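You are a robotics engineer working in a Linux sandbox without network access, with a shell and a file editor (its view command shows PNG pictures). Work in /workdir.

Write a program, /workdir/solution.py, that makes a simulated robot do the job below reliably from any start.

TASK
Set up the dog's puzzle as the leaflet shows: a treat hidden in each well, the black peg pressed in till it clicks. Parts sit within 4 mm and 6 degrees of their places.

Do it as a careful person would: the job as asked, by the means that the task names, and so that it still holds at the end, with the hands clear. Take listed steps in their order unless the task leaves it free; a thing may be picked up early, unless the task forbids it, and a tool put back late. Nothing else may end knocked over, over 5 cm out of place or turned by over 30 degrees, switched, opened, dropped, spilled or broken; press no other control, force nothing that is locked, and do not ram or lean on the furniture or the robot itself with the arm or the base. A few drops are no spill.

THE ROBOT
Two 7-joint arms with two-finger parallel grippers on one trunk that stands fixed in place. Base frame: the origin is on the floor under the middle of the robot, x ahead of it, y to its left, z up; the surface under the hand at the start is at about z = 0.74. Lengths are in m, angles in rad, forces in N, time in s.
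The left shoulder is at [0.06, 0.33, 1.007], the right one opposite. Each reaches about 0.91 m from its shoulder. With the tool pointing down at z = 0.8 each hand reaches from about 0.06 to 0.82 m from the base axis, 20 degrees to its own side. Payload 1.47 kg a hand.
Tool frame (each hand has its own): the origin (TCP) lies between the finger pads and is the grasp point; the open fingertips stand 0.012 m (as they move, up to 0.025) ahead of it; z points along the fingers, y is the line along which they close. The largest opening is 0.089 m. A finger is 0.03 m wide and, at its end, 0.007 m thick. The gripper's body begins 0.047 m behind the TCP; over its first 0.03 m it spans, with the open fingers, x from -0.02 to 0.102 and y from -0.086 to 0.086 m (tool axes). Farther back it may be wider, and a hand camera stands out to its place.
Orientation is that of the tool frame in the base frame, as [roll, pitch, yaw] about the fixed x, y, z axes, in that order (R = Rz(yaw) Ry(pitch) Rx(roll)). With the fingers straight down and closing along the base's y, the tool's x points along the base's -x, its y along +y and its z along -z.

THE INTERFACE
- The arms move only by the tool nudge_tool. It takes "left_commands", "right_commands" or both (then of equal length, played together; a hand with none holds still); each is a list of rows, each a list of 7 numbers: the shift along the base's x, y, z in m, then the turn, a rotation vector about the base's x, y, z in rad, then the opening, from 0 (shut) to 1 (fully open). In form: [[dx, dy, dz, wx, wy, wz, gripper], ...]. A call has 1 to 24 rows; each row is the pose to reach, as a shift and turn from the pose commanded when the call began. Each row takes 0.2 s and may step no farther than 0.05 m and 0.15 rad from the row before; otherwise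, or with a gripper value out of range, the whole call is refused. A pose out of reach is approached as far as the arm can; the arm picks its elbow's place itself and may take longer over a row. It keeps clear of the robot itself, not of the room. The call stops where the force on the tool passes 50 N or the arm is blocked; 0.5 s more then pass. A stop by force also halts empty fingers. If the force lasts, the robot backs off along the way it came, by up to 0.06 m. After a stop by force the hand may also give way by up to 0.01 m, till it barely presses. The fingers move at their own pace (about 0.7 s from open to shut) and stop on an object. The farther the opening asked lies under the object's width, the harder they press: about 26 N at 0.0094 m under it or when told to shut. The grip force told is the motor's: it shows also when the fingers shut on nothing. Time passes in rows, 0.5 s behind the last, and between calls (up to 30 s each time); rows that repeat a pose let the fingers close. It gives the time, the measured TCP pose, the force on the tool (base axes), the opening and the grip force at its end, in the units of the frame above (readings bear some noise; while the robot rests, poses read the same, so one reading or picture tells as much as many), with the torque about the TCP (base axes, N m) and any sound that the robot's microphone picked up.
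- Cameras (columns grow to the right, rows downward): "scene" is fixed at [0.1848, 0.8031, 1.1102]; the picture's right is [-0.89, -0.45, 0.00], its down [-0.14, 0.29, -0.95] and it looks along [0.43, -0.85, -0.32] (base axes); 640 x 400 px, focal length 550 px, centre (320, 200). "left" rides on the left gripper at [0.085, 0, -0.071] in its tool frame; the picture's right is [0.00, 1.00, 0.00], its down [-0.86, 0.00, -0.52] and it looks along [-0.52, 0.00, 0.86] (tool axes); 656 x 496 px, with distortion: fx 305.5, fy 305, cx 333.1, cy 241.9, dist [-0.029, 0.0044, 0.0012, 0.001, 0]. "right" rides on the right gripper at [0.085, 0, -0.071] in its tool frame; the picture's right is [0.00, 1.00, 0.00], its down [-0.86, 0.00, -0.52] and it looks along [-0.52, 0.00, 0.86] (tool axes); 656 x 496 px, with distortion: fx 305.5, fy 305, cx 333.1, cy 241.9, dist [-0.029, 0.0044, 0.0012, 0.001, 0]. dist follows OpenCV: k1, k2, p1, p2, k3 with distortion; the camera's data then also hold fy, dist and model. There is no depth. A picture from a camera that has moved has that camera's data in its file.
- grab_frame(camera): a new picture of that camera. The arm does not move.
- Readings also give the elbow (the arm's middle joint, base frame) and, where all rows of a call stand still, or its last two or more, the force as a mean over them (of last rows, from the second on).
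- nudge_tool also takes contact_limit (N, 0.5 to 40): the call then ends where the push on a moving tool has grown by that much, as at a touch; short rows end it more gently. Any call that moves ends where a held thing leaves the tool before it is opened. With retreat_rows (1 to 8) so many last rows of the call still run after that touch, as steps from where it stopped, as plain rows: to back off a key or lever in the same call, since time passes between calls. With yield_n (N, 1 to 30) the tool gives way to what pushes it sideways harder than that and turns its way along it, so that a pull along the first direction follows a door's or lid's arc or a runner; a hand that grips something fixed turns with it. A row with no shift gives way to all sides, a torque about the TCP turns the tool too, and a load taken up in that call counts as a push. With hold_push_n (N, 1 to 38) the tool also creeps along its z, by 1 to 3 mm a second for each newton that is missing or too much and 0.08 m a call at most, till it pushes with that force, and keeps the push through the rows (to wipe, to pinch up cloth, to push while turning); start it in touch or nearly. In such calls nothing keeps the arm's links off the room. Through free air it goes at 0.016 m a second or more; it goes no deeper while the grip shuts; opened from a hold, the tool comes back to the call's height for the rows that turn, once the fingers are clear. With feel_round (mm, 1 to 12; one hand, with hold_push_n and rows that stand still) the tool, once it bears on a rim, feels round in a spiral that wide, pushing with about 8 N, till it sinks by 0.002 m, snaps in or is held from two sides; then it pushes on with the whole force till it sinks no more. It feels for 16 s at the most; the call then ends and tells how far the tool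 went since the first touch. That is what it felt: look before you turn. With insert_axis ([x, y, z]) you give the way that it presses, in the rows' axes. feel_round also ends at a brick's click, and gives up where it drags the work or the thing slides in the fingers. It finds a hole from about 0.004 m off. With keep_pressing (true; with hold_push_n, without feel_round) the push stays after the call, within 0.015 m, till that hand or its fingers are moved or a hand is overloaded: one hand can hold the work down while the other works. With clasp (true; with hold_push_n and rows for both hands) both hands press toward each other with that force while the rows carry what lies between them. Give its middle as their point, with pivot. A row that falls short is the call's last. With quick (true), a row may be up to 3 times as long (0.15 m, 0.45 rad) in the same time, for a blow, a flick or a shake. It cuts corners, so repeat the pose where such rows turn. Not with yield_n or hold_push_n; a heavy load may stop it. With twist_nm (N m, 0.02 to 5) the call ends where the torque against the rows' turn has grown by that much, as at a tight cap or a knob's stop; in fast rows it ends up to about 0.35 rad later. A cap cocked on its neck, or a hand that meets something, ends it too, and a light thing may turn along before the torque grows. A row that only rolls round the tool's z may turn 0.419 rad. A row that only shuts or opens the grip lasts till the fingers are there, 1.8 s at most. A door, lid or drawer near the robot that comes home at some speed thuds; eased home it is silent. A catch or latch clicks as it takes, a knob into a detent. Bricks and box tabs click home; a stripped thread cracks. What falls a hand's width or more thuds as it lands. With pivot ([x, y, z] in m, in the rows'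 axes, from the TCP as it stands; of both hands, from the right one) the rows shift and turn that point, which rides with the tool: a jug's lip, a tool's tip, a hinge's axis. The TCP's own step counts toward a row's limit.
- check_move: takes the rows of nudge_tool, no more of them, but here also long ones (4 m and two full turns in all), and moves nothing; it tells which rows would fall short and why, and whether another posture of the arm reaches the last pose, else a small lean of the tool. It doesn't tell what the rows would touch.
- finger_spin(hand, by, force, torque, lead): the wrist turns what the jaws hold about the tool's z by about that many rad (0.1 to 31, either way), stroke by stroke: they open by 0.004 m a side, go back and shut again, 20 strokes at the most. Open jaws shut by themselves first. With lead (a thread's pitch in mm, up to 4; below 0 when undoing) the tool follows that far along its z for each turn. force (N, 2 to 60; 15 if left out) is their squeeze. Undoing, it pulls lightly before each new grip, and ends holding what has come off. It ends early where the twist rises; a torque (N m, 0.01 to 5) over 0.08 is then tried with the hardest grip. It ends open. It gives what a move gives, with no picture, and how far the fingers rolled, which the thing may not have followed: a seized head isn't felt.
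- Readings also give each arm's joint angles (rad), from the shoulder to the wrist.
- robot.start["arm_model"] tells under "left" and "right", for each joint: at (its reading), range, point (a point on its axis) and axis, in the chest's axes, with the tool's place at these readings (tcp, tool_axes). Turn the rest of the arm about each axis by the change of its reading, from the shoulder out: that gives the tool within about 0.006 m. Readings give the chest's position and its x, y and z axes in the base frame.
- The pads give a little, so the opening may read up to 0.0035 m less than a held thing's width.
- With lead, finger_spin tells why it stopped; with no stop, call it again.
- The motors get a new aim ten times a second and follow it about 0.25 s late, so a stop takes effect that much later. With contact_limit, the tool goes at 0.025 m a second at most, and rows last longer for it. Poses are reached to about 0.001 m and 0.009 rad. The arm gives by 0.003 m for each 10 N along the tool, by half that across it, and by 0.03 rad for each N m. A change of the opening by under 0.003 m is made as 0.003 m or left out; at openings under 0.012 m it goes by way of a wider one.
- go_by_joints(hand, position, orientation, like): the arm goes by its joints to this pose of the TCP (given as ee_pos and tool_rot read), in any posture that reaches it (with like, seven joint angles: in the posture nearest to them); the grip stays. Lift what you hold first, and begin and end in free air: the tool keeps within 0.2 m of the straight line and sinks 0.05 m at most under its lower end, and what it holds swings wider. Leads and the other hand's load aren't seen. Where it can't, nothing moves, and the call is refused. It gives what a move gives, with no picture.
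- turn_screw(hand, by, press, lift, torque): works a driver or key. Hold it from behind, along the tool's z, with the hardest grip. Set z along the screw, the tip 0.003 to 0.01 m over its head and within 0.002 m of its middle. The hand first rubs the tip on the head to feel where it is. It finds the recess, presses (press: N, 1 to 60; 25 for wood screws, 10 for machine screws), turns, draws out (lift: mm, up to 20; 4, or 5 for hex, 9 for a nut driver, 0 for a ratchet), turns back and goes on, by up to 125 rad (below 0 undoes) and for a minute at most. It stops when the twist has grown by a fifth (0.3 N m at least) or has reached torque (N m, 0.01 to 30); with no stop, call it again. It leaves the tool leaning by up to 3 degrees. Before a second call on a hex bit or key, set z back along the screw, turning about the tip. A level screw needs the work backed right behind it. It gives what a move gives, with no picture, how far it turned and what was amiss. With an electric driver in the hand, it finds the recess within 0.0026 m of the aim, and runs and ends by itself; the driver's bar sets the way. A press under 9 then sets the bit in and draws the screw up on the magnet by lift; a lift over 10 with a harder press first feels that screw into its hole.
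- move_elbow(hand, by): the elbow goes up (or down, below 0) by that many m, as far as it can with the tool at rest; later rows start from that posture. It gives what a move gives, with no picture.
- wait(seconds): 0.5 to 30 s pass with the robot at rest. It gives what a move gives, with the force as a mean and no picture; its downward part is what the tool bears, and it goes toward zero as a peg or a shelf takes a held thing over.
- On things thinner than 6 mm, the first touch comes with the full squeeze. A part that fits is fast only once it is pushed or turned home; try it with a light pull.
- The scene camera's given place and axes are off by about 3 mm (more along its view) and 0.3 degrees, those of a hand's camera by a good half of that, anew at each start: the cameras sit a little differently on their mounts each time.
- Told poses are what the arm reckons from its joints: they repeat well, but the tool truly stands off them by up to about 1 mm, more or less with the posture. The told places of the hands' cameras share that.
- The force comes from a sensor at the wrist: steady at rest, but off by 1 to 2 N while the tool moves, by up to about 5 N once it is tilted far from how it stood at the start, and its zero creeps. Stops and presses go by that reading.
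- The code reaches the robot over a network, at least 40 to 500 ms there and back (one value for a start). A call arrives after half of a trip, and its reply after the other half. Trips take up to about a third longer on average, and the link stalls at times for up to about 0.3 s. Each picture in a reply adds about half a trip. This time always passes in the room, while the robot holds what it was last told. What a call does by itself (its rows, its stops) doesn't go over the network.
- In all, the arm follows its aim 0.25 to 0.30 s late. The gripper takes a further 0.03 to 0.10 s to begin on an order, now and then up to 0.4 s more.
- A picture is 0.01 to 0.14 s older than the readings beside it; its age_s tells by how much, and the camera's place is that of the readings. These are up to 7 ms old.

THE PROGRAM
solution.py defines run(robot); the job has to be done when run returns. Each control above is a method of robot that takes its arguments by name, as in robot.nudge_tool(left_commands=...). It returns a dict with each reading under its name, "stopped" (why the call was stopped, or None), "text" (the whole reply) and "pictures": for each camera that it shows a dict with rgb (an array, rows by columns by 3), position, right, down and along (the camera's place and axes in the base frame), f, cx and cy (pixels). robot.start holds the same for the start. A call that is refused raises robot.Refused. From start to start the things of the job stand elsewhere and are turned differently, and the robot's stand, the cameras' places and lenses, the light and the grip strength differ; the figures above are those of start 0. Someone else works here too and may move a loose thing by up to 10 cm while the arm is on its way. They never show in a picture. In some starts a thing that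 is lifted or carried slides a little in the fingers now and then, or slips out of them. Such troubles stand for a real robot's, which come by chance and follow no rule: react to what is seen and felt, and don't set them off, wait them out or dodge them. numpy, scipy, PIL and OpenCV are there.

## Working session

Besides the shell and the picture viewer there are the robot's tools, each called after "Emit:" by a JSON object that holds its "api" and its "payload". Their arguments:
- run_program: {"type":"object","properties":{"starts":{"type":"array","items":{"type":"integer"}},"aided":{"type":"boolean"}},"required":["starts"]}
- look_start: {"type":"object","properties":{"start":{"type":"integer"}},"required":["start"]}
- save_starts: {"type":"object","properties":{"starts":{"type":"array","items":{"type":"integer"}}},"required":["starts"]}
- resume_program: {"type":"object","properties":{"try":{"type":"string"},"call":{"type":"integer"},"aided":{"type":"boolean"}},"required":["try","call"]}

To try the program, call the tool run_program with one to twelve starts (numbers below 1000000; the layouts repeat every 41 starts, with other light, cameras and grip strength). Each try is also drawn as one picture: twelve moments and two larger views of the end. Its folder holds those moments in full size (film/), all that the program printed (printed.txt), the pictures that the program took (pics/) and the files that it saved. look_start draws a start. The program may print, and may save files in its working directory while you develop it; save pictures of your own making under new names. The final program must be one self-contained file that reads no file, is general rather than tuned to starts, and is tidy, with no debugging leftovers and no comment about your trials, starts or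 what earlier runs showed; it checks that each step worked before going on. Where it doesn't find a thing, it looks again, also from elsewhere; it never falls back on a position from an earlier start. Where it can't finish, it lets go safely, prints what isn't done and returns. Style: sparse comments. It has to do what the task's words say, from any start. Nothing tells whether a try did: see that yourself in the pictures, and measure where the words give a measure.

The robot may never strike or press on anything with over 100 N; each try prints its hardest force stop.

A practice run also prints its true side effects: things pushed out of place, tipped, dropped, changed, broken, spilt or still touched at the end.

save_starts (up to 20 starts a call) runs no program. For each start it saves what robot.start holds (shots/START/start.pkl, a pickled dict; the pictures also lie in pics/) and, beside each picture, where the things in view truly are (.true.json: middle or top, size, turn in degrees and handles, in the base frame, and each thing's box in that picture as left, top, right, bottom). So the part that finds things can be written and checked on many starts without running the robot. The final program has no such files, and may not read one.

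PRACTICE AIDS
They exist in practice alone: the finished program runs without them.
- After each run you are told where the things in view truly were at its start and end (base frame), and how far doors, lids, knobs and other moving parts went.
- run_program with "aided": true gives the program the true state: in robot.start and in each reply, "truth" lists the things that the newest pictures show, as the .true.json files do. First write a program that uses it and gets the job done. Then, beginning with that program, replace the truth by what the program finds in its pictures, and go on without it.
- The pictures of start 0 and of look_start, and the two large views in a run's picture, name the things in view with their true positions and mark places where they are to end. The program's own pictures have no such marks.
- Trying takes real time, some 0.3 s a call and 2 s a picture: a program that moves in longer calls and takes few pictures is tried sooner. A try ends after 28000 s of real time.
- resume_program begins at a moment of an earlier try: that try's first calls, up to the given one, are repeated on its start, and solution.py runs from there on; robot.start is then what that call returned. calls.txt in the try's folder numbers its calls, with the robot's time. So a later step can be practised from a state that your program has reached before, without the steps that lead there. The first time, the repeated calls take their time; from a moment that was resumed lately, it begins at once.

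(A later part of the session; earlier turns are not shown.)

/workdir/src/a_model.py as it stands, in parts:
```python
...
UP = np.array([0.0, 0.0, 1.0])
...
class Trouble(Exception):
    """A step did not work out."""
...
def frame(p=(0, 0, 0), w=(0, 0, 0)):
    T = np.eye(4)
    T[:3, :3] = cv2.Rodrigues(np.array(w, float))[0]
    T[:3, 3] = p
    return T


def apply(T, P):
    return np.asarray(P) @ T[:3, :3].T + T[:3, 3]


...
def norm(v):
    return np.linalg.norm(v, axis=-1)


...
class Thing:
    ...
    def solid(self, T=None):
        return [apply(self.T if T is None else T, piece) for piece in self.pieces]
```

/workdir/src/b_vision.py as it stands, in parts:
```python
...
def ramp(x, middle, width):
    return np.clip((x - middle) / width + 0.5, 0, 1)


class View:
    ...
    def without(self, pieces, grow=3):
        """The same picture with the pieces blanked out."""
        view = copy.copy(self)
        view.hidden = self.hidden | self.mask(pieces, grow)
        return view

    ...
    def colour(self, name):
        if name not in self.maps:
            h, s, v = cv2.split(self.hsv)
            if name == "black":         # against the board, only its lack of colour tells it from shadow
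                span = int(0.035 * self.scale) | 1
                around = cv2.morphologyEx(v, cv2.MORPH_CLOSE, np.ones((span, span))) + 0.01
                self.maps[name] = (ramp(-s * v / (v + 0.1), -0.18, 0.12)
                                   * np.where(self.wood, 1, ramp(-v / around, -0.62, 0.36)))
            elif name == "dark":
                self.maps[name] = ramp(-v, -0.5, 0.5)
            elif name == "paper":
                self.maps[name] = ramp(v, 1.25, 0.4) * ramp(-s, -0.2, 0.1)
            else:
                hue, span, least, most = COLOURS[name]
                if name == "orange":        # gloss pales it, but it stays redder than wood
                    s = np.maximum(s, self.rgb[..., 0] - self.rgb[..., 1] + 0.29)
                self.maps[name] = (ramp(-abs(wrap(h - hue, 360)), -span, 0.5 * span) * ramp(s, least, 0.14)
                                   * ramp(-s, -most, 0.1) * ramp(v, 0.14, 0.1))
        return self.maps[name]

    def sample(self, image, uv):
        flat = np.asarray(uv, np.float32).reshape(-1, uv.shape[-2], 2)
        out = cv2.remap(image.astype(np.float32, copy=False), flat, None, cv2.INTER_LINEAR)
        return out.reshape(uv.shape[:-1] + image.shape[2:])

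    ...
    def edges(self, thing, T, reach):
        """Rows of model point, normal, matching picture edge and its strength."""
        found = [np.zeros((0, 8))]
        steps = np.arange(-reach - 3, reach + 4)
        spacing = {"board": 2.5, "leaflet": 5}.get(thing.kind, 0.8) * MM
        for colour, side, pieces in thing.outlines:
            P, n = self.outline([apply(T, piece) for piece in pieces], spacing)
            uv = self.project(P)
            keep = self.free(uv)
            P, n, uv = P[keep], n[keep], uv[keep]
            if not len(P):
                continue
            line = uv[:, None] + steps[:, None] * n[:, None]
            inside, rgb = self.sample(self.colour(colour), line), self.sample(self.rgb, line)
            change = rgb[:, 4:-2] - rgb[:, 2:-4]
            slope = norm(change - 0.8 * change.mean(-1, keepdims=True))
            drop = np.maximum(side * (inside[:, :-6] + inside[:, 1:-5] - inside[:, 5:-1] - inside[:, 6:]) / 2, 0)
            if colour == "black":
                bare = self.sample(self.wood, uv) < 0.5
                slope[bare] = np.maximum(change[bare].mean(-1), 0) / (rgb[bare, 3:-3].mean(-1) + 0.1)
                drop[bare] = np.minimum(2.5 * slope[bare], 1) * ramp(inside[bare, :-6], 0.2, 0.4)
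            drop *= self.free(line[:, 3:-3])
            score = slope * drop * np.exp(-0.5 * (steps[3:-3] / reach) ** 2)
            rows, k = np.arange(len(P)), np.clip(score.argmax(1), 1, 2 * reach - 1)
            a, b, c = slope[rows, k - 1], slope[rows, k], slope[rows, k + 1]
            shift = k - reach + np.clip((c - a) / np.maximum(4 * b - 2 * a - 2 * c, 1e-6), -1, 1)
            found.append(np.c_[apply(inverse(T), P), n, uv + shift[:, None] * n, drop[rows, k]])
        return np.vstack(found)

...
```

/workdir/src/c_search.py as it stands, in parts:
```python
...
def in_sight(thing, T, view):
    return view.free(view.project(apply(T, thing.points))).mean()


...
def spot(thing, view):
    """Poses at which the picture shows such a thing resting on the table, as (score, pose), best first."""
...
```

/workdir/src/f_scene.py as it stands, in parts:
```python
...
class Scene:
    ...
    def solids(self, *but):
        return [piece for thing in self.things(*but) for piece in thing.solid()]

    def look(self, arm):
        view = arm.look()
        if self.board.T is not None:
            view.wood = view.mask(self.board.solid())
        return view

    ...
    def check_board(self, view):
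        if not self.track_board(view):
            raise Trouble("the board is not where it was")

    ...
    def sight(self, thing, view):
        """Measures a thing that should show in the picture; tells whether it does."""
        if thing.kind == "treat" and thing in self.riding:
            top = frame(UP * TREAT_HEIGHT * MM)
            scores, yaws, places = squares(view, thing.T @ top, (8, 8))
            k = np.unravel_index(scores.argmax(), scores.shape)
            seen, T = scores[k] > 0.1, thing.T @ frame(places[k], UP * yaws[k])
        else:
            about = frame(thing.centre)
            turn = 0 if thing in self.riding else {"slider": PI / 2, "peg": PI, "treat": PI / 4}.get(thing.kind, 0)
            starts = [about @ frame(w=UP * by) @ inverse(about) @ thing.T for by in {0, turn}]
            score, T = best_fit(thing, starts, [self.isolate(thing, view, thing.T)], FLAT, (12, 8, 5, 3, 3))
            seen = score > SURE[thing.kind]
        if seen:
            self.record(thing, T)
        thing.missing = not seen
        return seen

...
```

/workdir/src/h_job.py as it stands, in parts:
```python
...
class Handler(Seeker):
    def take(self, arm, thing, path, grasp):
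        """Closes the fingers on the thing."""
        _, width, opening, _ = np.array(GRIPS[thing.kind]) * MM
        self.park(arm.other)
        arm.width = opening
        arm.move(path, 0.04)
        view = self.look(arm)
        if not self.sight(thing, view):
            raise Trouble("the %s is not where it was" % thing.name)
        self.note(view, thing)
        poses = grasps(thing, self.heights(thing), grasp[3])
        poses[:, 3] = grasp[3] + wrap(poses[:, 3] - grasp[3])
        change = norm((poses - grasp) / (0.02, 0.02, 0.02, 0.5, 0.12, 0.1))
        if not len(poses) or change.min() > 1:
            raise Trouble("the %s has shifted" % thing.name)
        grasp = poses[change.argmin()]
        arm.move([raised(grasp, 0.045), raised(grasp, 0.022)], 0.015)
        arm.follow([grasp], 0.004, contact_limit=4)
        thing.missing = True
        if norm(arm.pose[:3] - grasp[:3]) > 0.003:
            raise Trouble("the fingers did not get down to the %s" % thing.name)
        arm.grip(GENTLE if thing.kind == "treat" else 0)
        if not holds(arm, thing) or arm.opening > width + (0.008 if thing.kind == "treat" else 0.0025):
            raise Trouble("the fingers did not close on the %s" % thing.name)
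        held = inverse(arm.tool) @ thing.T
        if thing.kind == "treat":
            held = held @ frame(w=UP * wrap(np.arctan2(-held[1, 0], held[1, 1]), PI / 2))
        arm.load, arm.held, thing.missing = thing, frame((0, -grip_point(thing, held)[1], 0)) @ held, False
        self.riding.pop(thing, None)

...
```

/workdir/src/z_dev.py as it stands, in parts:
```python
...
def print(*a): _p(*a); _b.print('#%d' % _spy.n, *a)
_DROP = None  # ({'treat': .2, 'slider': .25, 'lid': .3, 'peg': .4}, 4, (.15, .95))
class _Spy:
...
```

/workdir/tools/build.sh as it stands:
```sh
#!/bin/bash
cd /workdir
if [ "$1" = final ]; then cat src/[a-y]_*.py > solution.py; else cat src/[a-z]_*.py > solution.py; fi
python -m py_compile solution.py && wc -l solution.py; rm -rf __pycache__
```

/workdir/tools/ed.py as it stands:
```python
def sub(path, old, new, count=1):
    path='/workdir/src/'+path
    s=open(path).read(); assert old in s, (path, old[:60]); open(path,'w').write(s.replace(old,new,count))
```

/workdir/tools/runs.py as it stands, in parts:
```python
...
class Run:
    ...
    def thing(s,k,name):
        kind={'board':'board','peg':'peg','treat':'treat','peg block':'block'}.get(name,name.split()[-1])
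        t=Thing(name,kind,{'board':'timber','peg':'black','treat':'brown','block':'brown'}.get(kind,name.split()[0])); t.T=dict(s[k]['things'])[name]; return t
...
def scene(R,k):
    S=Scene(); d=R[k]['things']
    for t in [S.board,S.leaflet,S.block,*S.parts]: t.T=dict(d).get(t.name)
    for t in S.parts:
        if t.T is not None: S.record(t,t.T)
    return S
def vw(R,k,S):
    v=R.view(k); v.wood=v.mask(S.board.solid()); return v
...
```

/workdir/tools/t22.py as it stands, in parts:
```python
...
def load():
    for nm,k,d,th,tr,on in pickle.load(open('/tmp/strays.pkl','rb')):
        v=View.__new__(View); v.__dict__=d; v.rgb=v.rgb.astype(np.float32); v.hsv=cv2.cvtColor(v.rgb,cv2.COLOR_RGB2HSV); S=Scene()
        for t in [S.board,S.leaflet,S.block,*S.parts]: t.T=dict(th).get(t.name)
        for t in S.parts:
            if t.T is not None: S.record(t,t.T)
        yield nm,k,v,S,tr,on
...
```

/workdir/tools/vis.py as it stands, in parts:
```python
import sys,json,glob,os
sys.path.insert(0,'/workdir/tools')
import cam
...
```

View /workdir/view/a.png

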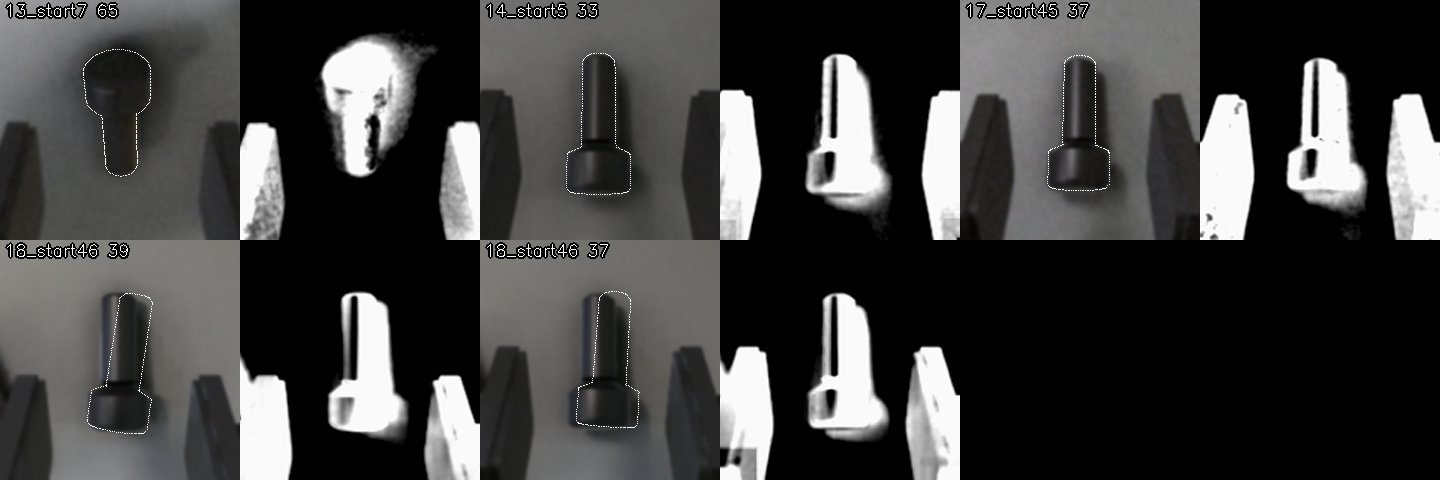

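```bash
cd /workdir && cp src/b_vision.py /tmp/b0.py && cat > /tmp/e2.py <<'EOF'
import sys; sys.path.insert(0,'/workdir/tools')
from ed import sub
import shutil; shutil.copy('/tmp/b0.py','/workdir/src/b_vision.py')
mode=sys.argv[1]; mm=float(sys.argv[2])
sub('b_vision.py','''                span = int(0.035 * self.scale) | 1
''','''                span = int(0.035 * self.scale) | 1
                v = cv2.morphologyEx(v, cv2.MORPH_OPEN, np.ones((int(%f * self.scale) | 1,) * 2))
''' % mm)
if 'e' in mode:
    sub('b_vision.py','''                drop[bare] = np.minimum(2.5 * slope[bare], 1) * ramp(inside[bare, :-6], 0.2, 0.4)
''','''                drop[bare] = np.minimum(2.5 * slope[bare], 1) * ramp(inside[bare, :-6], 0.2, 0.4)
''')
    sub('b_vision.py','''            inside, rgb = self.sample(self.colour(colour), line), self.sample(self.rgb, line)
''','''            inside, rgb = self.sample(self.colour(colour), line), self.sample(self.rgb if colour != "black" else self.matt, line)
''')
    sub('b_vision.py','''                span = int(0.035 * self.scale) | 1
''','''                span = int(0.035 * self.scale) | 1
                self.maps['matt'] = cv2.morphologyEx(self.rgb, cv2.MORPH_OPEN, np.ones((int(%f * self.scale) | 1,) * 2))
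''' % mm)
    sub('b_vision.py','self.matt',"self.maps['matt']")
EOF
cd tools; for a in "m 0.004" "m 0.007" "e 0.004" "e 0.006"; do echo == $a; python /tmp/e2.py $a; python t25.py; done; cp /tmp/b0.py ../src/b_vision.py
```

```text
== m 0.004
013_start7 65 [0.45 0.74 0.18 0.53 0.87]
017_start45 37 [0.4  0.73 0.24 0.63 0.6 ]
018_start46 39 [0.33 0.74 0.41 0.69 2.49]
018_start46 37 [0.28 0.7  0.37 0.67 4.4 ]
69 right [0.28 0.51 0.67] flipped [0.22 0.27 0.41] margin [-0.09  0.28  0.46] err [0.84 2.04 4.4 ]
== m 0.007
017_start45 37 [0.43 0.77 0.24 0.63 0.6 ]
018_start46 39 [0.33 0.75 0.42 0.7  2.49]
018_start46 37 [0.29 0.71 0.37 0.67 4.43]
69 right [0.29 0.52 0.68] flipped [0.22 0.28 0.42] margin [-0.08  0.3   0.46] err [0.84 2.04 4.43]
== e 0.004
013_start7 65 [0.44 0.74 0.12 0.52 0.69]
014_start5 33 [0.45 0.7  0.26 0.7  0.59]
015_start13 42 [0.43 0.74 0.15 0.66 1.12]
015_start15 55 [0.39 0.78 0.2  0.66 2.12]
015_start16 47 [0.48 0.77 0.3  0.68 0.7 ]
015_start18 51 [0.39 0.77 0.19 0.66 1.87]
015_start18 55 [0.38 0.78 0.2  0.66 1.96]
015_start18 47 [0.35 0.77 0.13 0.62 2.19]
015_start18 69 [0.43 0.73 0.22 0.65 1.88]
017_start4 38 [0.39 0.74 0.25 0.68 1.44]
017_start45 37 [0.38 0.73 0.22 0.63 0.81]
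018_start46 39 [0.27 0.74 0.35 0.69 1.93]
018_start46 37 [0.3  0.71 0.27 0.69 5.21]
018_start52 33 [0.38 0.66 0.28 0.68 0.5 ]
69 right [0.27 0.39 0.59] flipped [0.21 0.27 0.35] margin [-0.08  0.19  0.39] err [0.99 1.98 5.21]
== e 0.006
013_start7 65 [0.43 0.74 0.14 0.52 0.68]
015_start13 42 [0.43 0.77 0.16 0.69 1.13]
015_start15 55 [0.39 0.78 0.2  0.66 2.12]
015_start18 51 [0.4  0.78 0.19 0.66 1.89]
015_start18 55 [0.38 0.78 0.19 0.66 1.97]
015_start18 47 [0.35 0.78 0.13 0.62 2.2 ]
015_start18 69 [0.43 0.74 0.22 0.66 1.88]
017_start4 38 [0.41 0.77 0.28 0.69 1.46]
017_start45 37 [0.4  0.76 0.22 0.63 0.82]
018_start46 39 [0.49 0.74 0.36 0.7  0.54]
018_start46 37 [0.47 0.71 0.28 0.69 1.16]
018_start52 33 [0.38 0.66 0.28 0.68 0.51]
69 right [0.35 0.42 0.6 ] flipped [0.22 0.28 0.36] margin [0.1  0.2  0.39] err [0.99 1.9  2.24]
```

```bash
cd /workdir/tools && sed -i 's|\[frame((.002,-.002,0))@about@frame(w=UP\*(by+.05))@inverse(about)@e\[.T.\]\]|[frame((.002,-.002,0))@about@frame(w=UP*(by+.05))@inverse(about)@e["T"]@frame((0,dy,0)) for dy in (0,-.004,.004)]|' t25.py && grep -n "dy" t25.py | cut -c1-100; python t25.py; python /tmp/e2.py m 0.007; python t25.py; cp /tmp/b0.py ../src/b_vision.py
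```

```text
15:            s,T=best_fit(peg,[frame((.002,-.002,0))@about@frame(w=UP*(by+.05))@inverse(about)@e["
013_start7 65 [0.44 0.72 0.18 0.53 0.87]
014_start5 33 [0.55 0.66 0.38 0.65 0.69]
015_start16 47 [0.55 0.71 0.37 0.69 0.58]
017_start45 37 [0.4  0.68 0.24 0.62 0.55]
018_start41 35 [0.59 0.67 0.39 0.69 1.3 ]
018_start46 39 [0.52 0.66 0.4  0.67 0.64]
018_start46 37 [0.47 0.65 0.38 0.66 1.17]
69 right [0.4  0.51 0.65] flipped [0.22 0.31 0.4 ] margin [0.09 0.23 0.42] err [0.83 1.93 2.26]
018_start46 39 [0.58 0.74 0.42 0.7  0.64]
018_start46 37 [0.53 0.72 0.38 0.67 1.17]
69 right [0.45 0.53 0.68] flipped [0.23 0.33 0.42] margin [0.14 0.27 0.44] err [0.83 1.93 2.26]
```

```bash
cd /workdir && cat > /tmp/e1.py <<'EOF'
import sys; sys.path.insert(0,'/workdir/tools')
from ed import sub
sub('h_job.py', '''        view = self.look(arm)
        if not self.sight(thing, view):
            raise Trouble("the %s is not where it was" % thing.name)
''', '''        view = self.look(arm)
        if thing in self.riding:
            self.check_board(view)
        if not self.sight(thing, view):
            raise Trouble("the %s is not where it was" % thing.name)
''')
sub('b_vision.py','''                span = int(0.035 * self.scale) | 1
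                around = cv2.morphologyEx(v, cv2.MORPH_CLOSE, np.ones((span, span))) + 0.01
                self.maps[name] = (ramp(-s * v / (v + 0.1), -0.18, 0.12)
                                   * np.where(self.wood, 1, ramp(-v / around, -0.62, 0.36)))
''','''                gloss, body = (np.ones([int(size * self.scale) | 1] * 2) for size in (0.007, 0.035))
                matt = cv2.morphologyEx(v, cv2.MORPH_OPEN, gloss)
                around = cv2.morphologyEx(matt, cv2.MORPH_CLOSE, body) + 0.01
                self.maps[name] = (ramp(-s * v / (v + 0.1), -0.18, 0.12)
                                   * np.where(self.wood, 1, ramp(-matt / around, -0.62, 0.36)))
''')
sub('f_scene.py','''for by in {0, turn}]
''','''for by in {0, turn}]
            if thing.kind == "peg":     # its shadow may pass for its outline
                starts = [frame(by * np.cross(UP, T[:3, 2])) @ T for T in starts for by in (0, -0.004, 0.004)]
''')
sub('z_dev.py', "_DROP = None  # ({'treat': .2, 'slider': .25, 'lid': .3, 'peg': .4}, 4, (.15, .95))", "_DROP = ({'treat': .2, 'slider': .2, 'lid': .25, 'peg': .3}, 2, (.15, .95))")
EOF
cd tools; cat > t26.py <<'EOF'
"""spot the peg in far views"""
from runs import *
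eps=pickle.load(open('/workdir/view/pegset.pkl','rb'))
rows=[]
for e in eps:
    if abs(e['tilt']-82)>2 or e['T'][2,3]>.76: continue
    R=Run(e['run'])
    for k in e['ks']:
        if not R[k]['chain'].startswith('view_of<survey'): continue
        c=apply(e['T'],Thing('peg','peg','black').middle)
        S=scene(R,k); v=vw(R,k,S); f=spot(S.peg,v.without(S.solids(S.block,*S.parts)[:0]+S.board.solid()))
        if in_sight(S.peg,e['T'],v)<1: continue
        if not f: rows.append((0,99,0)); continue
        s,T=f[0]; rows.append((s,norm((apply(T,S.peg.middle)-c)[:2])*1000,T[:3,2]@e['T'][:3,2]))
r=np.array(rows); ok=(r[:,1]<6)&(r[:,2]>.9); print(len(r),'ok',ok.sum(),'none',(r[:,1]==99).sum(),'score ok',np.percentile(r[ok,0],[0,10,50]),'bad',r[~ok&(r[:,1]!=99)])
EOF
python t26.py; python /tmp/e1.py; python t26.py; python t25.py; python t24.py "015_*" peg
```

```text
15 ok 12 none 0 score ok [0.32 0.39 0.41] bad [[ 0.48  8.29  1.  ]
 [ 0.48  8.98  1.  ]
 [ 0.4   5.33 -0.97]]
15 ok 12 none 0 score ok [0.33 0.4  0.43] bad [[ 0.52  8.25  1.  ]
 [ 0.53  8.97  1.  ]
 [ 0.41  5.44 -0.97]]
013_start7 65 [0.45 0.74 0.18 0.53 0.87]
018_start46 39 [0.58 0.74 0.42 0.7  0.64]
018_start46 37 [0.53 0.72 0.38 0.67 1.17]
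69 right [0.45 0.53 0.68] flipped [0.23 0.33 0.42] margin [0.14 0.27 0.44] err [0.83 1.93 2.26]
start14 38 peg True 0.37 0.55 | carve [ 4. -0.  2.] lean 98 | err [ 1.3  0.9 -0.4] lean 101 true 100 cpu 1.5
start14 42 peg True 0.36 0.55 | carve [ 0. -1.  1.] lean 98 | err [ 1.3  1.  -0.2] lean 102 true 100 cpu 1.5
start14 50 peg True 0.66 0.71 | carve [ 3. -1. -0.] lean 79 | err [ 1.6  0.4 -0.8] lean 83 true 82 cpu 1.6
start14 56 peg True 0.31 0.31 | carve [ 1. -6.  4.] lean 26 | err [ 1.2  0.6 -1. ] lean 0 true 0 cpu 1.4
start14 59 peg False 0.28 0.28 | carve [-10.  -7.  11.] lean 60 | err [-0.5 -0.3 -1.1] lean 5 true 0 cpu 1.6
start15 58 peg True 0.69 0.75 | carve [ 2. -4. -0.] lean 76 | err [ 0.2 -1.1 -0.6] lean 83 true 82 cpu 1.6
start16 46 peg True 0.63 0.70 | carve [ 2. -0. -0.] lean 91 | err [ 0.7  0.  -0.2] lean 83 true 82 cpu 1.5
start16 59 peg True 0.62 0.69 | carve [-0. -2. -4.] lean 81 | err [ 0.6  0.  -0.3] lean 83 true 82 cpu 1.7
start16 64 peg True 0.73 0.77 | carve [ 4. -1. -2.] lean 80 | err [ 1.  -0.5 -0.6] lean 83 true 82 cpu 1.4
start16 78 peg True 0.39 0.37 | carve [-1. -2. -1.] lean 73 | err [-0.8  0.4 -0.4] lean 83 true 82 cpu 1.6
start16 82 peg True 0.37 0.36 | carve [-2. -5. -4.] lean 79 | err [-0.7 -3.  -4.1] lean 83 true 82 cpu 1.5
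start17 53 peg True 0.23 0.50 | carve [1. 1. 2.] lean 117 | err [0.7 0.3 0.5] lean 116 true 116 cpu 1.5
start17 57 peg True 0.23 0.55 | carve [1. 1. 1.] lean 112 | err [0.7 0.5 0.3] lean 116 true 116 cpu 1.5
start18 46 peg True 0.76 0.77 | carve [-1. -3. -1.] lean 86 | err [-0.6 -1.5 -0.5] lean 83 true 82 cpu 1.6
start18 50 peg True 0.72 0.77 | carve [-0. -5.  0.] lean 82 | err [-0.6 -1.4 -0.6] lean 83 true 82 cpu 1.6
start18 63 peg True 0.72 0.73 | carve [-0. -2. -2.] lean 79 | err [-0.7  0.  -0.4] lean 83 true 82 cpu 1.7
start18 68 peg True 0.77 0.77 | carve [-1. -3. -4.] lean 74 | err [-0.7 -1.3 -0.5] lean 83 true 82 cpu 1.6
```

```bash
cd /workdir && tools/build.sh && grep -n "^_DROP" solution.py && grep -n "if thing in self.riding:" solution.py
```

```text
1811 solution.py
1717:_DROP = ({'treat': .2, 'slider': .2, 'lid': .25, 'peg': .3}, 2, (.15, .95))
1386:        if thing in self.riding:
```

Emit:
{"api": "run_program", "payload": {"starts": [53,54,55,56,57,58,59,60], "aided": true}}

```text
start 53: the program ran to its end; ended at 638 s after 342 calls; force stops 0; side effects: none; picture: runs/019_start53/film.png
truly, at the start (base frame, m): puzzle board middle [0.458, -0.113, 0.763], turned -89.0 degrees; dog treat middle [0.694, 0.222, 0.752], turned -105.0 degrees; dog treat middle [0.694, 0.177, 0.752], turned -98.0 degrees; dog treat middle [0.694, 0.132, 0.752], turned -91.0 degrees; dog treat middle [0.74, 0.222, 0.752], turned -84.0 degrees; dog treat middle [0.74, 0.177, 0.752], turned -77.0 degrees; dog treat middle [0.74, 0.132, 0.752], turned -70.0 degrees; blue lid middle [0.709, 0.035, 0.759], turned 96.0 degrees; red lid middle [0.778, 0.363, 0.759], turned 163.0 degrees; yellow lid middle [0.583, 0.143, 0.759], turned -122.0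 degrees; orange slider middle [0.738, -0.463, 0.757], turned -109.0 degrees; purple slider middle [0.62, -0.134, 0.757], turned -92.0 degrees; green slider middle [0.65, -0.48, 0.757], turned 93.0 degrees; locking peg middle [0.485, -0.466, 0.75], turned -12.0 degrees; treat dish middle [0.717, 0.177, 0.746], turned -90.0 degrees
truly, at the end (base frame, m): puzzle board middle [0.458, -0.113, 0.763], turned -89.0 degrees; blue lid middle [0.41, -0.209, 0.784], turned 70.0 degrees; red lid middle [0.405, -0.019, 0.784], turned 118.0 degrees; yellow lid middle [0.408, -0.114, 0.784], turned -152.0 degrees; orange slider middle [0.502, -0.052, 0.789], turned -88.0 degrees; purple slider middle [0.503, -0.103, 0.789], turned -89.0 degrees; green slider middle [0.501, -0.002, 0.789], turned 91.0 degrees; locking peg middle [0.503, -0.139, 0.773], turned -53.0 degrees; peg block middle [0.707, -0.373, 0.749], turned -90.0 degrees
#43 Trying again: the treat slipped out of the fingers
#166 Trying again: the purple slider is not where it was
#213 Trying again: the treat is not where it was
#276 Trying again: the blue lid slipped out of the fingers
#342 The puzzle is set up.
#342 real 1333 cpu 58

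start 54: the program ran to its end; ended at 671 s after 341 calls; force stops 0; side effects: none; picture: runs/019_start54/film.png
truly, at the start (base frame, m): puzzle board middle [0.603, -0.109, 0.763], turned -88.0 degrees; dog treat middle [0.703, 0.261, 0.752], turned -133.0 degrees; dog treat middle [0.682, 0.221, 0.752], turned -126.0 degrees; dog treat middle [0.661, 0.181, 0.752], turned -119.0 degrees; dog treat middle [0.744, 0.239, 0.752], turned -112.0 degrees; dog treat middle [0.722, 0.199, 0.752], turned -105.0 degrees; dog treat middle [0.701, 0.159, 0.752], turned -98.0 degrees; blue lid middle [0.504, 0.122, 0.759], turned -11.0 degrees; red lid middle [0.569, 0.359, 0.759], turned 71.0 degrees; yellow lid middle [0.487, 0.252, 0.759], turned 131.0 degrees; orange slider middle [0.773, -0.215, 0.757], turned -159.0 degrees; purple slider middle [0.761, -0.038, 0.757], turned 175.0 degrees; green slider middle [0.535, -0.401, 0.757], turned 172.0 degrees; locking peg middle [0.599, -0.338, 0.75], turned -73.0 degrees; treat dish middle [0.702, 0.21, 0.746], turned -118.0 degrees
truly, at the end (base frame, m): puzzle board middle [0.603, -0.109, 0.763], turned -88.0 degrees; blue lid middle [0.556, -0.206, 0.784], turned -1.0 degrees; red lid middle [0.549, -0.016, 0.784], turned 36.0 degrees; yellow lid middle [0.552, -0.111, 0.784], turned 96.0 degrees; orange slider middle [0.646, -0.047, 0.789], turned -88.0 degrees; purple slider middle [0.648, -0.099, 0.789], turned 92.0 degrees; green slider middle [0.645, 0.003, 0.789], turned -88.0 degrees; locking peg middle [0.648, -0.135, 0.773], turned -124.0 degrees; peg block middle [0.707, -0.323, 0.749], turned -90.0 degrees
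#36 Trying again: the treat slipped out of the fingers
#60 Trying again: the treat has shifted
#240 Trying again: the treat slipped out of the fingers
#256 Trying again: the treat has shifted
#258 Trying again: the treat has shifted
#341 The puzzle is set up.
#341 real 1368 cpu 75

start 55: the program ran to its end; ended at 501 s after 212 calls; force stops 0; side effects: none; picture: runs/019_start55/film.png
truly, at the start (base frame, m): puzzle board middle [0.57, -0.17, 0.763], turned -95.0 degrees; dog treat middle [0.691, 0.186, 0.752], turned -107.0 degrees; dog treat middle [0.69, 0.141, 0.752], turned -100.0 degrees; dog treat middle [0.689, 0.096, 0.752], turned -93.0 degrees; dog treat middle [0.737, 0.185, 0.752], turned -86.0 degrees; dog treat middle [0.736, 0.14, 0.752], turned -79.0 degrees; dog treat middle [0.735, 0.095, 0.752], turned -72.0 degrees; blue lid middle [0.878, 0.178, 0.759], turned 20.0 degrees; red lid middle [0.582, 0.052, 0.759], turned 3.0 degrees; yellow lid middle [0.419, 0.25, 0.759], turned 168.0 degrees; orange slider middle [0.732, -0.322, 0.757], turned -61.0 degrees; purple slider middle [0.827, -0.436, 0.757], turned 36.0 degrees; green slider middle [0.477, -0.479, 0.757], turned 61.0 degrees; locking peg middle [0.775, -0.115, 0.75], turned 96.0 degrees; cup lid middle [0.597, 0.707, 0.747], turned -90.0 degrees; grounds cup middle [0.587, 0.807, 0.774], turned -90.0 degrees
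truly, at the end (base frame, m): puzzle board middle [0.57, -0.17, 0.763], turned -95.0 degrees; dog treat middle [0.691, 0.186, 0.752], turned -107.0 degrees; dog treat middle [0.625, -0.07, 0.755], turned -105.0 degrees; dog treat middle [0.616, -0.172, 0.755], turned -88.0 degrees; dog treat middle [0.737, 0.185, 0.752], turned -86.0 degrees; dog treat middle [0.736, 0.14, 0.752], turned -79.0 degrees; dog treat middle [0.62, -0.115, 0.755], turned -92.0 degrees; blue lid middle [0.878, 0.178, 0.759], turned 20.0 degrees; red lid middle [0.582, 0.052, 0.759], turned 3.0 degrees; yellow lid middle [0.419, 0.25, 0.759], turned 168.0 degrees; orange slider middle [0.62, -0.115, 0.789], turned -95.0 degrees; purple slider middle [0.698, -0.49, 0.756], turned -151.0 degrees; green slider middle [0.625, -0.064, 0.789], turned 85.0 degrees; locking peg middle [0.775, -0.115, 0.75], turned 96.0 degrees; peg block middle [0.707, -0.423, 0.749], turned -90.0 degrees
#84 Trying again: the green slider slipped out of the fingers
#151 Trying again: the purple slider slipped out of the fingers
#159 Trying again: there is no way to bring the purple slider
#170 Trying again: there is no way to bring the purple slider
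#179 Trying again: there is no way to bring the purple slider
#187 Trying again: there is no way to bring the purple slider
#195 Trying again: there is no way to bring the purple slider
#203 Trying again: there is no way to bring the purple slider
#211 Trying again: there is no way to bring the purple slider
#211 Stopped: too many setbacks
#212 Not done: purple slider, peg, treats in the ringed wells, blue lid, yellow lid, red lid
#212 real 876 cpu 84

start 56: the program ran to its end; ended at 624 s after 278 calls; force stops 0; side effects: none; picture: runs/019_start56/film.png
truly, at the start (base frame, m): puzzle board middle [0.592, 0.018, 0.763], turned 5.0 degrees; dog treat middle [0.629, 0.3, 0.752], turned -105.0 degrees; dog treat middle [0.629, 0.255, 0.752], turned -98.0 degrees; dog treat middle [0.629, 0.21, 0.752], turned -91.0 degrees; dog treat middle [0.675, 0.3, 0.752], turned -84.0 degrees; dog treat middle [0.675, 0.255, 0.752], turned -77.0 degrees; dog treat middle [0.675, 0.21, 0.752], turned -70.0 degrees; blue lid middle [0.807, 0.305, 0.759], turned -67.0 degrees; red lid middle [0.555, 0.416, 0.759], turned 113.0 degrees; yellow lid middle [0.495, 0.294, 0.759], turned 62.0 degrees; orange slider middle [0.577, -0.149, 0.757], turned 124.0 degrees; purple slider middle [0.701, -0.194, 0.757], turned 107.0 degrees; green slider middle [0.616, -0.328, 0.757], turned 167.0 degrees; locking peg middle [0.477, -0.477, 0.75], turned -179.0 degrees; peg block middle [0.707, -0.323, 0.749], turned -90.0 degrees
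truly, at the end (base frame, m): puzzle board middle [0.592, 0.018, 0.763], turned 5.0 degrees; blue lid middle [0.691, -0.024, 0.784], turned -98.0 degrees; red lid middle [0.502, -0.04, 0.784], turned 67.0 degrees; yellow lid middle [0.597, -0.032, 0.784], turned 32.0 degrees; orange slider middle [0.531, 0.057, 0.789], turned 5.0 degrees; purple slider middle [0.581, 0.062, 0.789], turned -175.0 degrees; green slider middle [0.48, 0.054, 0.789], turned -176.0 degrees; locking peg middle [0.616, 0.065, 0.773], turned -54.0 degrees; treat dish middle [0.652, 0.255, 0.746], turned -91.0 degrees; peg block middle [0.707, -0.323, 0.749], turned -90.0 degrees
#57 Trying again: the treat slipped out of the fingers
#278 The puzzle is set up.
#278 real 1250 cpu 51

start 57: the program ran to its end; ended at 603 s after 320 calls; force stops 0; side effects: none; picture: runs/019_start57/film.png
truly, at the start (base frame, m): puzzle board middle [0.517, -0.078, 0.763], turned -152.0 degrees; dog treat middle [0.67, 0.219, 0.752], turned -96.0 degrees; dog treat middle [0.677, 0.175, 0.752], turned -89.0 degrees; dog treat middle [0.684, 0.13, 0.752], turned -82.0 degrees; dog treat middle [0.716, 0.226, 0.752], turned -75.0 degrees; dog treat middle [0.723, 0.181, 0.752], turned -68.0 degrees; dog treat middle [0.729, 0.137, 0.752], turned -61.0 degrees; blue lid middle [0.758, 0.006, 0.759], turned 17.0 degrees; red lid middle [0.537, 0.138, 0.759], turned 121.0 degrees; yellow lid middle [0.81, 0.216, 0.759], turned 174.0 degrees; orange slider middle [0.787, -0.503, 0.757], turned 14.0 degrees; purple slider middle [0.547, -0.494, 0.757], turned -179.0 degrees; green slider middle [0.363, -0.325, 0.757], turned -116.0 degrees; locking peg middle [0.623, -0.324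, 0.75], turned 44.0 degrees; cup lid middle [0.597, 0.757, 0.747], turned -90.0 degrees; grounds cup middle [0.587, 0.857, 0.774], turned -90.0 degrees
truly, at the end (base frame, m): puzzle board middle [0.516, -0.078, 0.763], turned -152.0 degrees; blue lid middle [0.409, -0.079, 0.784], turned 38.0 degrees; red lid middle [0.576, 0.012, 0.784], turned 122.0 degrees; yellow lid middle [0.493, -0.033, 0.784], turned 166.0 degrees; orange slider middle [0.591, -0.089, 0.789], turned 28.0 degrees; purple slider middle [0.546, -0.113, 0.789], turned -151.0 degrees; green slider middle [0.635, -0.065, 0.789], turned -152.0 degrees; locking peg middle [0.513, -0.13, 0.773], turned -92.0 degrees; peg block middle [0.707, -0.373, 0.749], turned -90.0 degrees
#198 Trying again: the treat slipped out of the fingers
#219 Trying again: the treat slipped out of the fingers
#320 The puzzle is set up.
#320 real 1298 cpu 48

start 58: the program ran to its end; ended at 519 s after 268 calls; force stops 0; side effects: none; picture: runs/019_start58/film.png
truly, at the start (base frame, m): puzzle board middle [0.479, -0.097, 0.763], turned -103.0 degrees; dog treat middle [0.629, 0.275, 0.752], turned -80.0 degrees; dog treat middle [0.648, 0.234, 0.752], turned -73.0 degrees; dog treat middle [0.667, 0.193, 0.752], turned -66.0 degrees; dog treat middle [0.671, 0.294, 0.752], turned -59.0 degrees; dog treat middle [0.69, 0.253, 0.752], turned -52.0 degrees; dog treat middle [0.709, 0.212, 0.752], turned -45.0 degrees; blue lid middle [0.667, 0.057, 0.759], turned 180.0 degrees; red lid middle [0.528, 0.179, 0.759], turned 61.0 degrees; yellow lid middle [0.433, 0.357, 0.759], turned 63.0 degrees; orange slider middle [0.804, -0.472, 0.757], turned -176.0 degrees; purple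 slider middle [0.874, -0.227, 0.757], turned 86.0 degrees; green slider middle [0.713, -0.403, 0.757], turned -172.0 degrees; locking peg middle [0.657, -0.122, 0.75], turned 60.0 degrees; treat dish middle [0.669, 0.244, 0.746], turned -65.0 degrees; peg block middle [0.707, -0.323, 0.749], turned -90.0 degrees
truly, at the end (base frame, m): puzzle board middle [0.479, -0.097, 0.763], turned -103.0 degrees; blue lid middle [0.408, -0.177, 0.784], turned 144.0 degrees; red lid middle [0.452, 0.007, 0.784], turned 48.0 degrees; yellow lid middle [0.43, -0.085, 0.784], turned 18.0 degrees; orange slider middle [0.536, -0.049, 0.789], turned -104.0 degrees; purple slider middle [0.523, -0.099, 0.789], turned -104.0 degrees; green slider middle [0.547, 0.0, 0.789], turned -103.0 degrees; locking peg middle [0.516, -0.134, 0.773], turned -114.0 degrees; peg block middle [0.707, -0.323, 0.749], turned -90.0 degrees
#268 The puzzle is set up.
#268 real 1185 cpu 36

start 59: the program ran to its end; ended at 1041 s after 508 calls; force stops 0; side effects: none; picture: runs/019_start59/film.png
truly, at the start (base frame, m): puzzle board middle [0.573, -0.019, 0.763], turned 21.0 degrees; dog treat middle [0.686, 0.279, 0.752], turned -113.0 degrees; dog treat middle [0.679, 0.235, 0.752], turned -106.0 degrees; dog treat middle [0.673, 0.19, 0.752], turned -99.0 degrees; dog treat middle [0.731, 0.273, 0.752], turned -92.0 degrees; dog treat middle [0.725, 0.228, 0.752], turned -85.0 degrees; dog treat middle [0.718, 0.183, 0.752], turned -78.0 degrees; blue lid middle [0.528, 0.232, 0.759], turned 64.0 degrees; red lid middle [0.893, 0.313, 0.759], turned -158.0 degrees; yellow lid middle [0.743, 0.383, 0.759], turned 121.0 degrees; orange slider middle [0.809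, -0.251, 0.757], turned -70.0 degrees; purple slider middle [0.624, -0.33, 0.757], turned 5.0 degrees; green slider middle [0.603, -0.485, 0.757], turned -123.0 degrees; locking peg middle [0.703, -0.208, 0.75], turned 44.0 degrees; peg block middle [0.707, -0.323, 0.749], turned -90.0 degrees; cup lid middle [0.597, 0.807, 0.747], turned -90.0 degrees
truly, at the end (base frame, m): puzzle board middle [0.572, -0.019, 0.763], turned 21.0 degrees; red lid middle [0.502, -0.1, 0.784], turned 136.0 degrees; yellow lid middle [0.59, -0.065, 0.784], turned 81.0 degrees; orange slider middle [0.501, 0.002, 0.789], turned 22.0 degrees; purple slider middle [0.549, 0.021, 0.789], turned 21.0 degrees; green slider middle [0.454, -0.016, 0.789], turned -159.0 degrees; locking peg middle [0.582, 0.033, 0.773], turned 72.0 degrees
#54 Trying again: the treat slipped out of the fingers
#67 Trying again: the treat slipped out of the fingers
#78 Trying again: the treat is not where it was
#304 Trying again: the board is not where it was
#325 Trying again: the board is not where it was
#345 Trying again: the board is not where it was
#377 Trying again: the blue lid was not found
#397 Trying again: the blue lid was not found
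#415 Trying again: the blue lid was not found
#434 Trying again: the blue lid was not found
#452 Trying again: the blue lid was not found
#470 Trying again: the blue lid was not found
#488 Trying again: the blue lid was not found
#507 Trying again: the blue lid was not found
#507 Stopped: too many setbacks
#508 Not done: blue lid, yellow lid
#508 real 2007 cpu 81

start 60: the program ran to its end; ended at 644 s after 295 calls; force stops 0; side effects: none; picture: runs/019_start60/film.png
truly, at the start (base frame, m): puzzle board middle [0.582, 0.003, 0.763], turned -21.0 degrees; dog treat middle [0.64, 0.285, 0.752], turned -84.0 degrees; dog treat middle [0.656, 0.243, 0.752], turned -77.0 degrees; dog treat middle [0.673, 0.201, 0.752], turned -70.0 degrees; dog treat middle [0.683, 0.302, 0.752], turned -63.0 degrees; dog treat middle [0.699, 0.26, 0.752], turned -56.0 degrees; dog treat middle [0.716, 0.218, 0.752], turned -49.0 degrees; blue lid middle [0.525, 0.204, 0.759], turned -92.0 degrees; red lid middle [0.546, 0.323, 0.759], turned -136.0 degrees; yellow lid middle [0.908, 0.279, 0.759], turned 8.0 degrees; orange slider middle [0.675, -0.392, 0.757], turned 67.0 degrees; purple slider middle [0.477, -0.288, 0.757], turned 63.0 degrees; green slider middle [0.518, -0.388, 0.757], turned -134.0 degrees; locking peg middle [0.605, -0.184, 0.75], turned 7.0 degrees; treat dish middle [0.678, 0.252, 0.746], turned -69.0 degrees; peg block middle [0.707, -0.273, 0.749], turned -90.0 degrees
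truly, at the end (base frame, m): puzzle board middle [0.582, 0.003, 0.763], turned -21.0 degrees; dog treat middle [0.651, -0.082, 0.755], turned -111.0 degrees; dog treat middle [0.566, -0.043, 0.755], turned -110.0 degrees; dog treat middle [0.478, -0.012, 0.755], turned -105.0 degrees; blue lid middle [0.591, -0.036, 0.79], turned 41.0 degrees; red lid middle [0.546, 0.323, 0.759], turned -136.0 degrees; yellow lid middle [0.908, 0.279, 0.759], turned 8.0 degrees; orange slider middle [0.544, 0.067, 0.789], turned -22.0 degrees; purple slider middle [0.593, 0.048, 0.789], turned 159.0 degrees; green slider middle [0.496, 0.085, 0.789], turned 159.0 degrees; locking peg middle [0.624, 0.035, 0.773], turned -88.0 degrees
#226 Trying again: the blue lid slipped out of the fingers
#244 Trying again: the blue lid slipped out of the fingers
#254 Trying again: there is no way to bring the blue lid
#262 Trying again: there is no way to bring the blue lid
#270 Trying again: there is no way to bring the blue lid
#278 Trying again: there is no way to bring the blue lid
#286 Trying again: there is no way to bring the blue lid
#294 Trying again: there is no way to bring the blue lid
#294 Stopped: too many setbacks
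#295 Not done: blue lid, yellow lid, red lid
#295 real 1351 cpu 108
```

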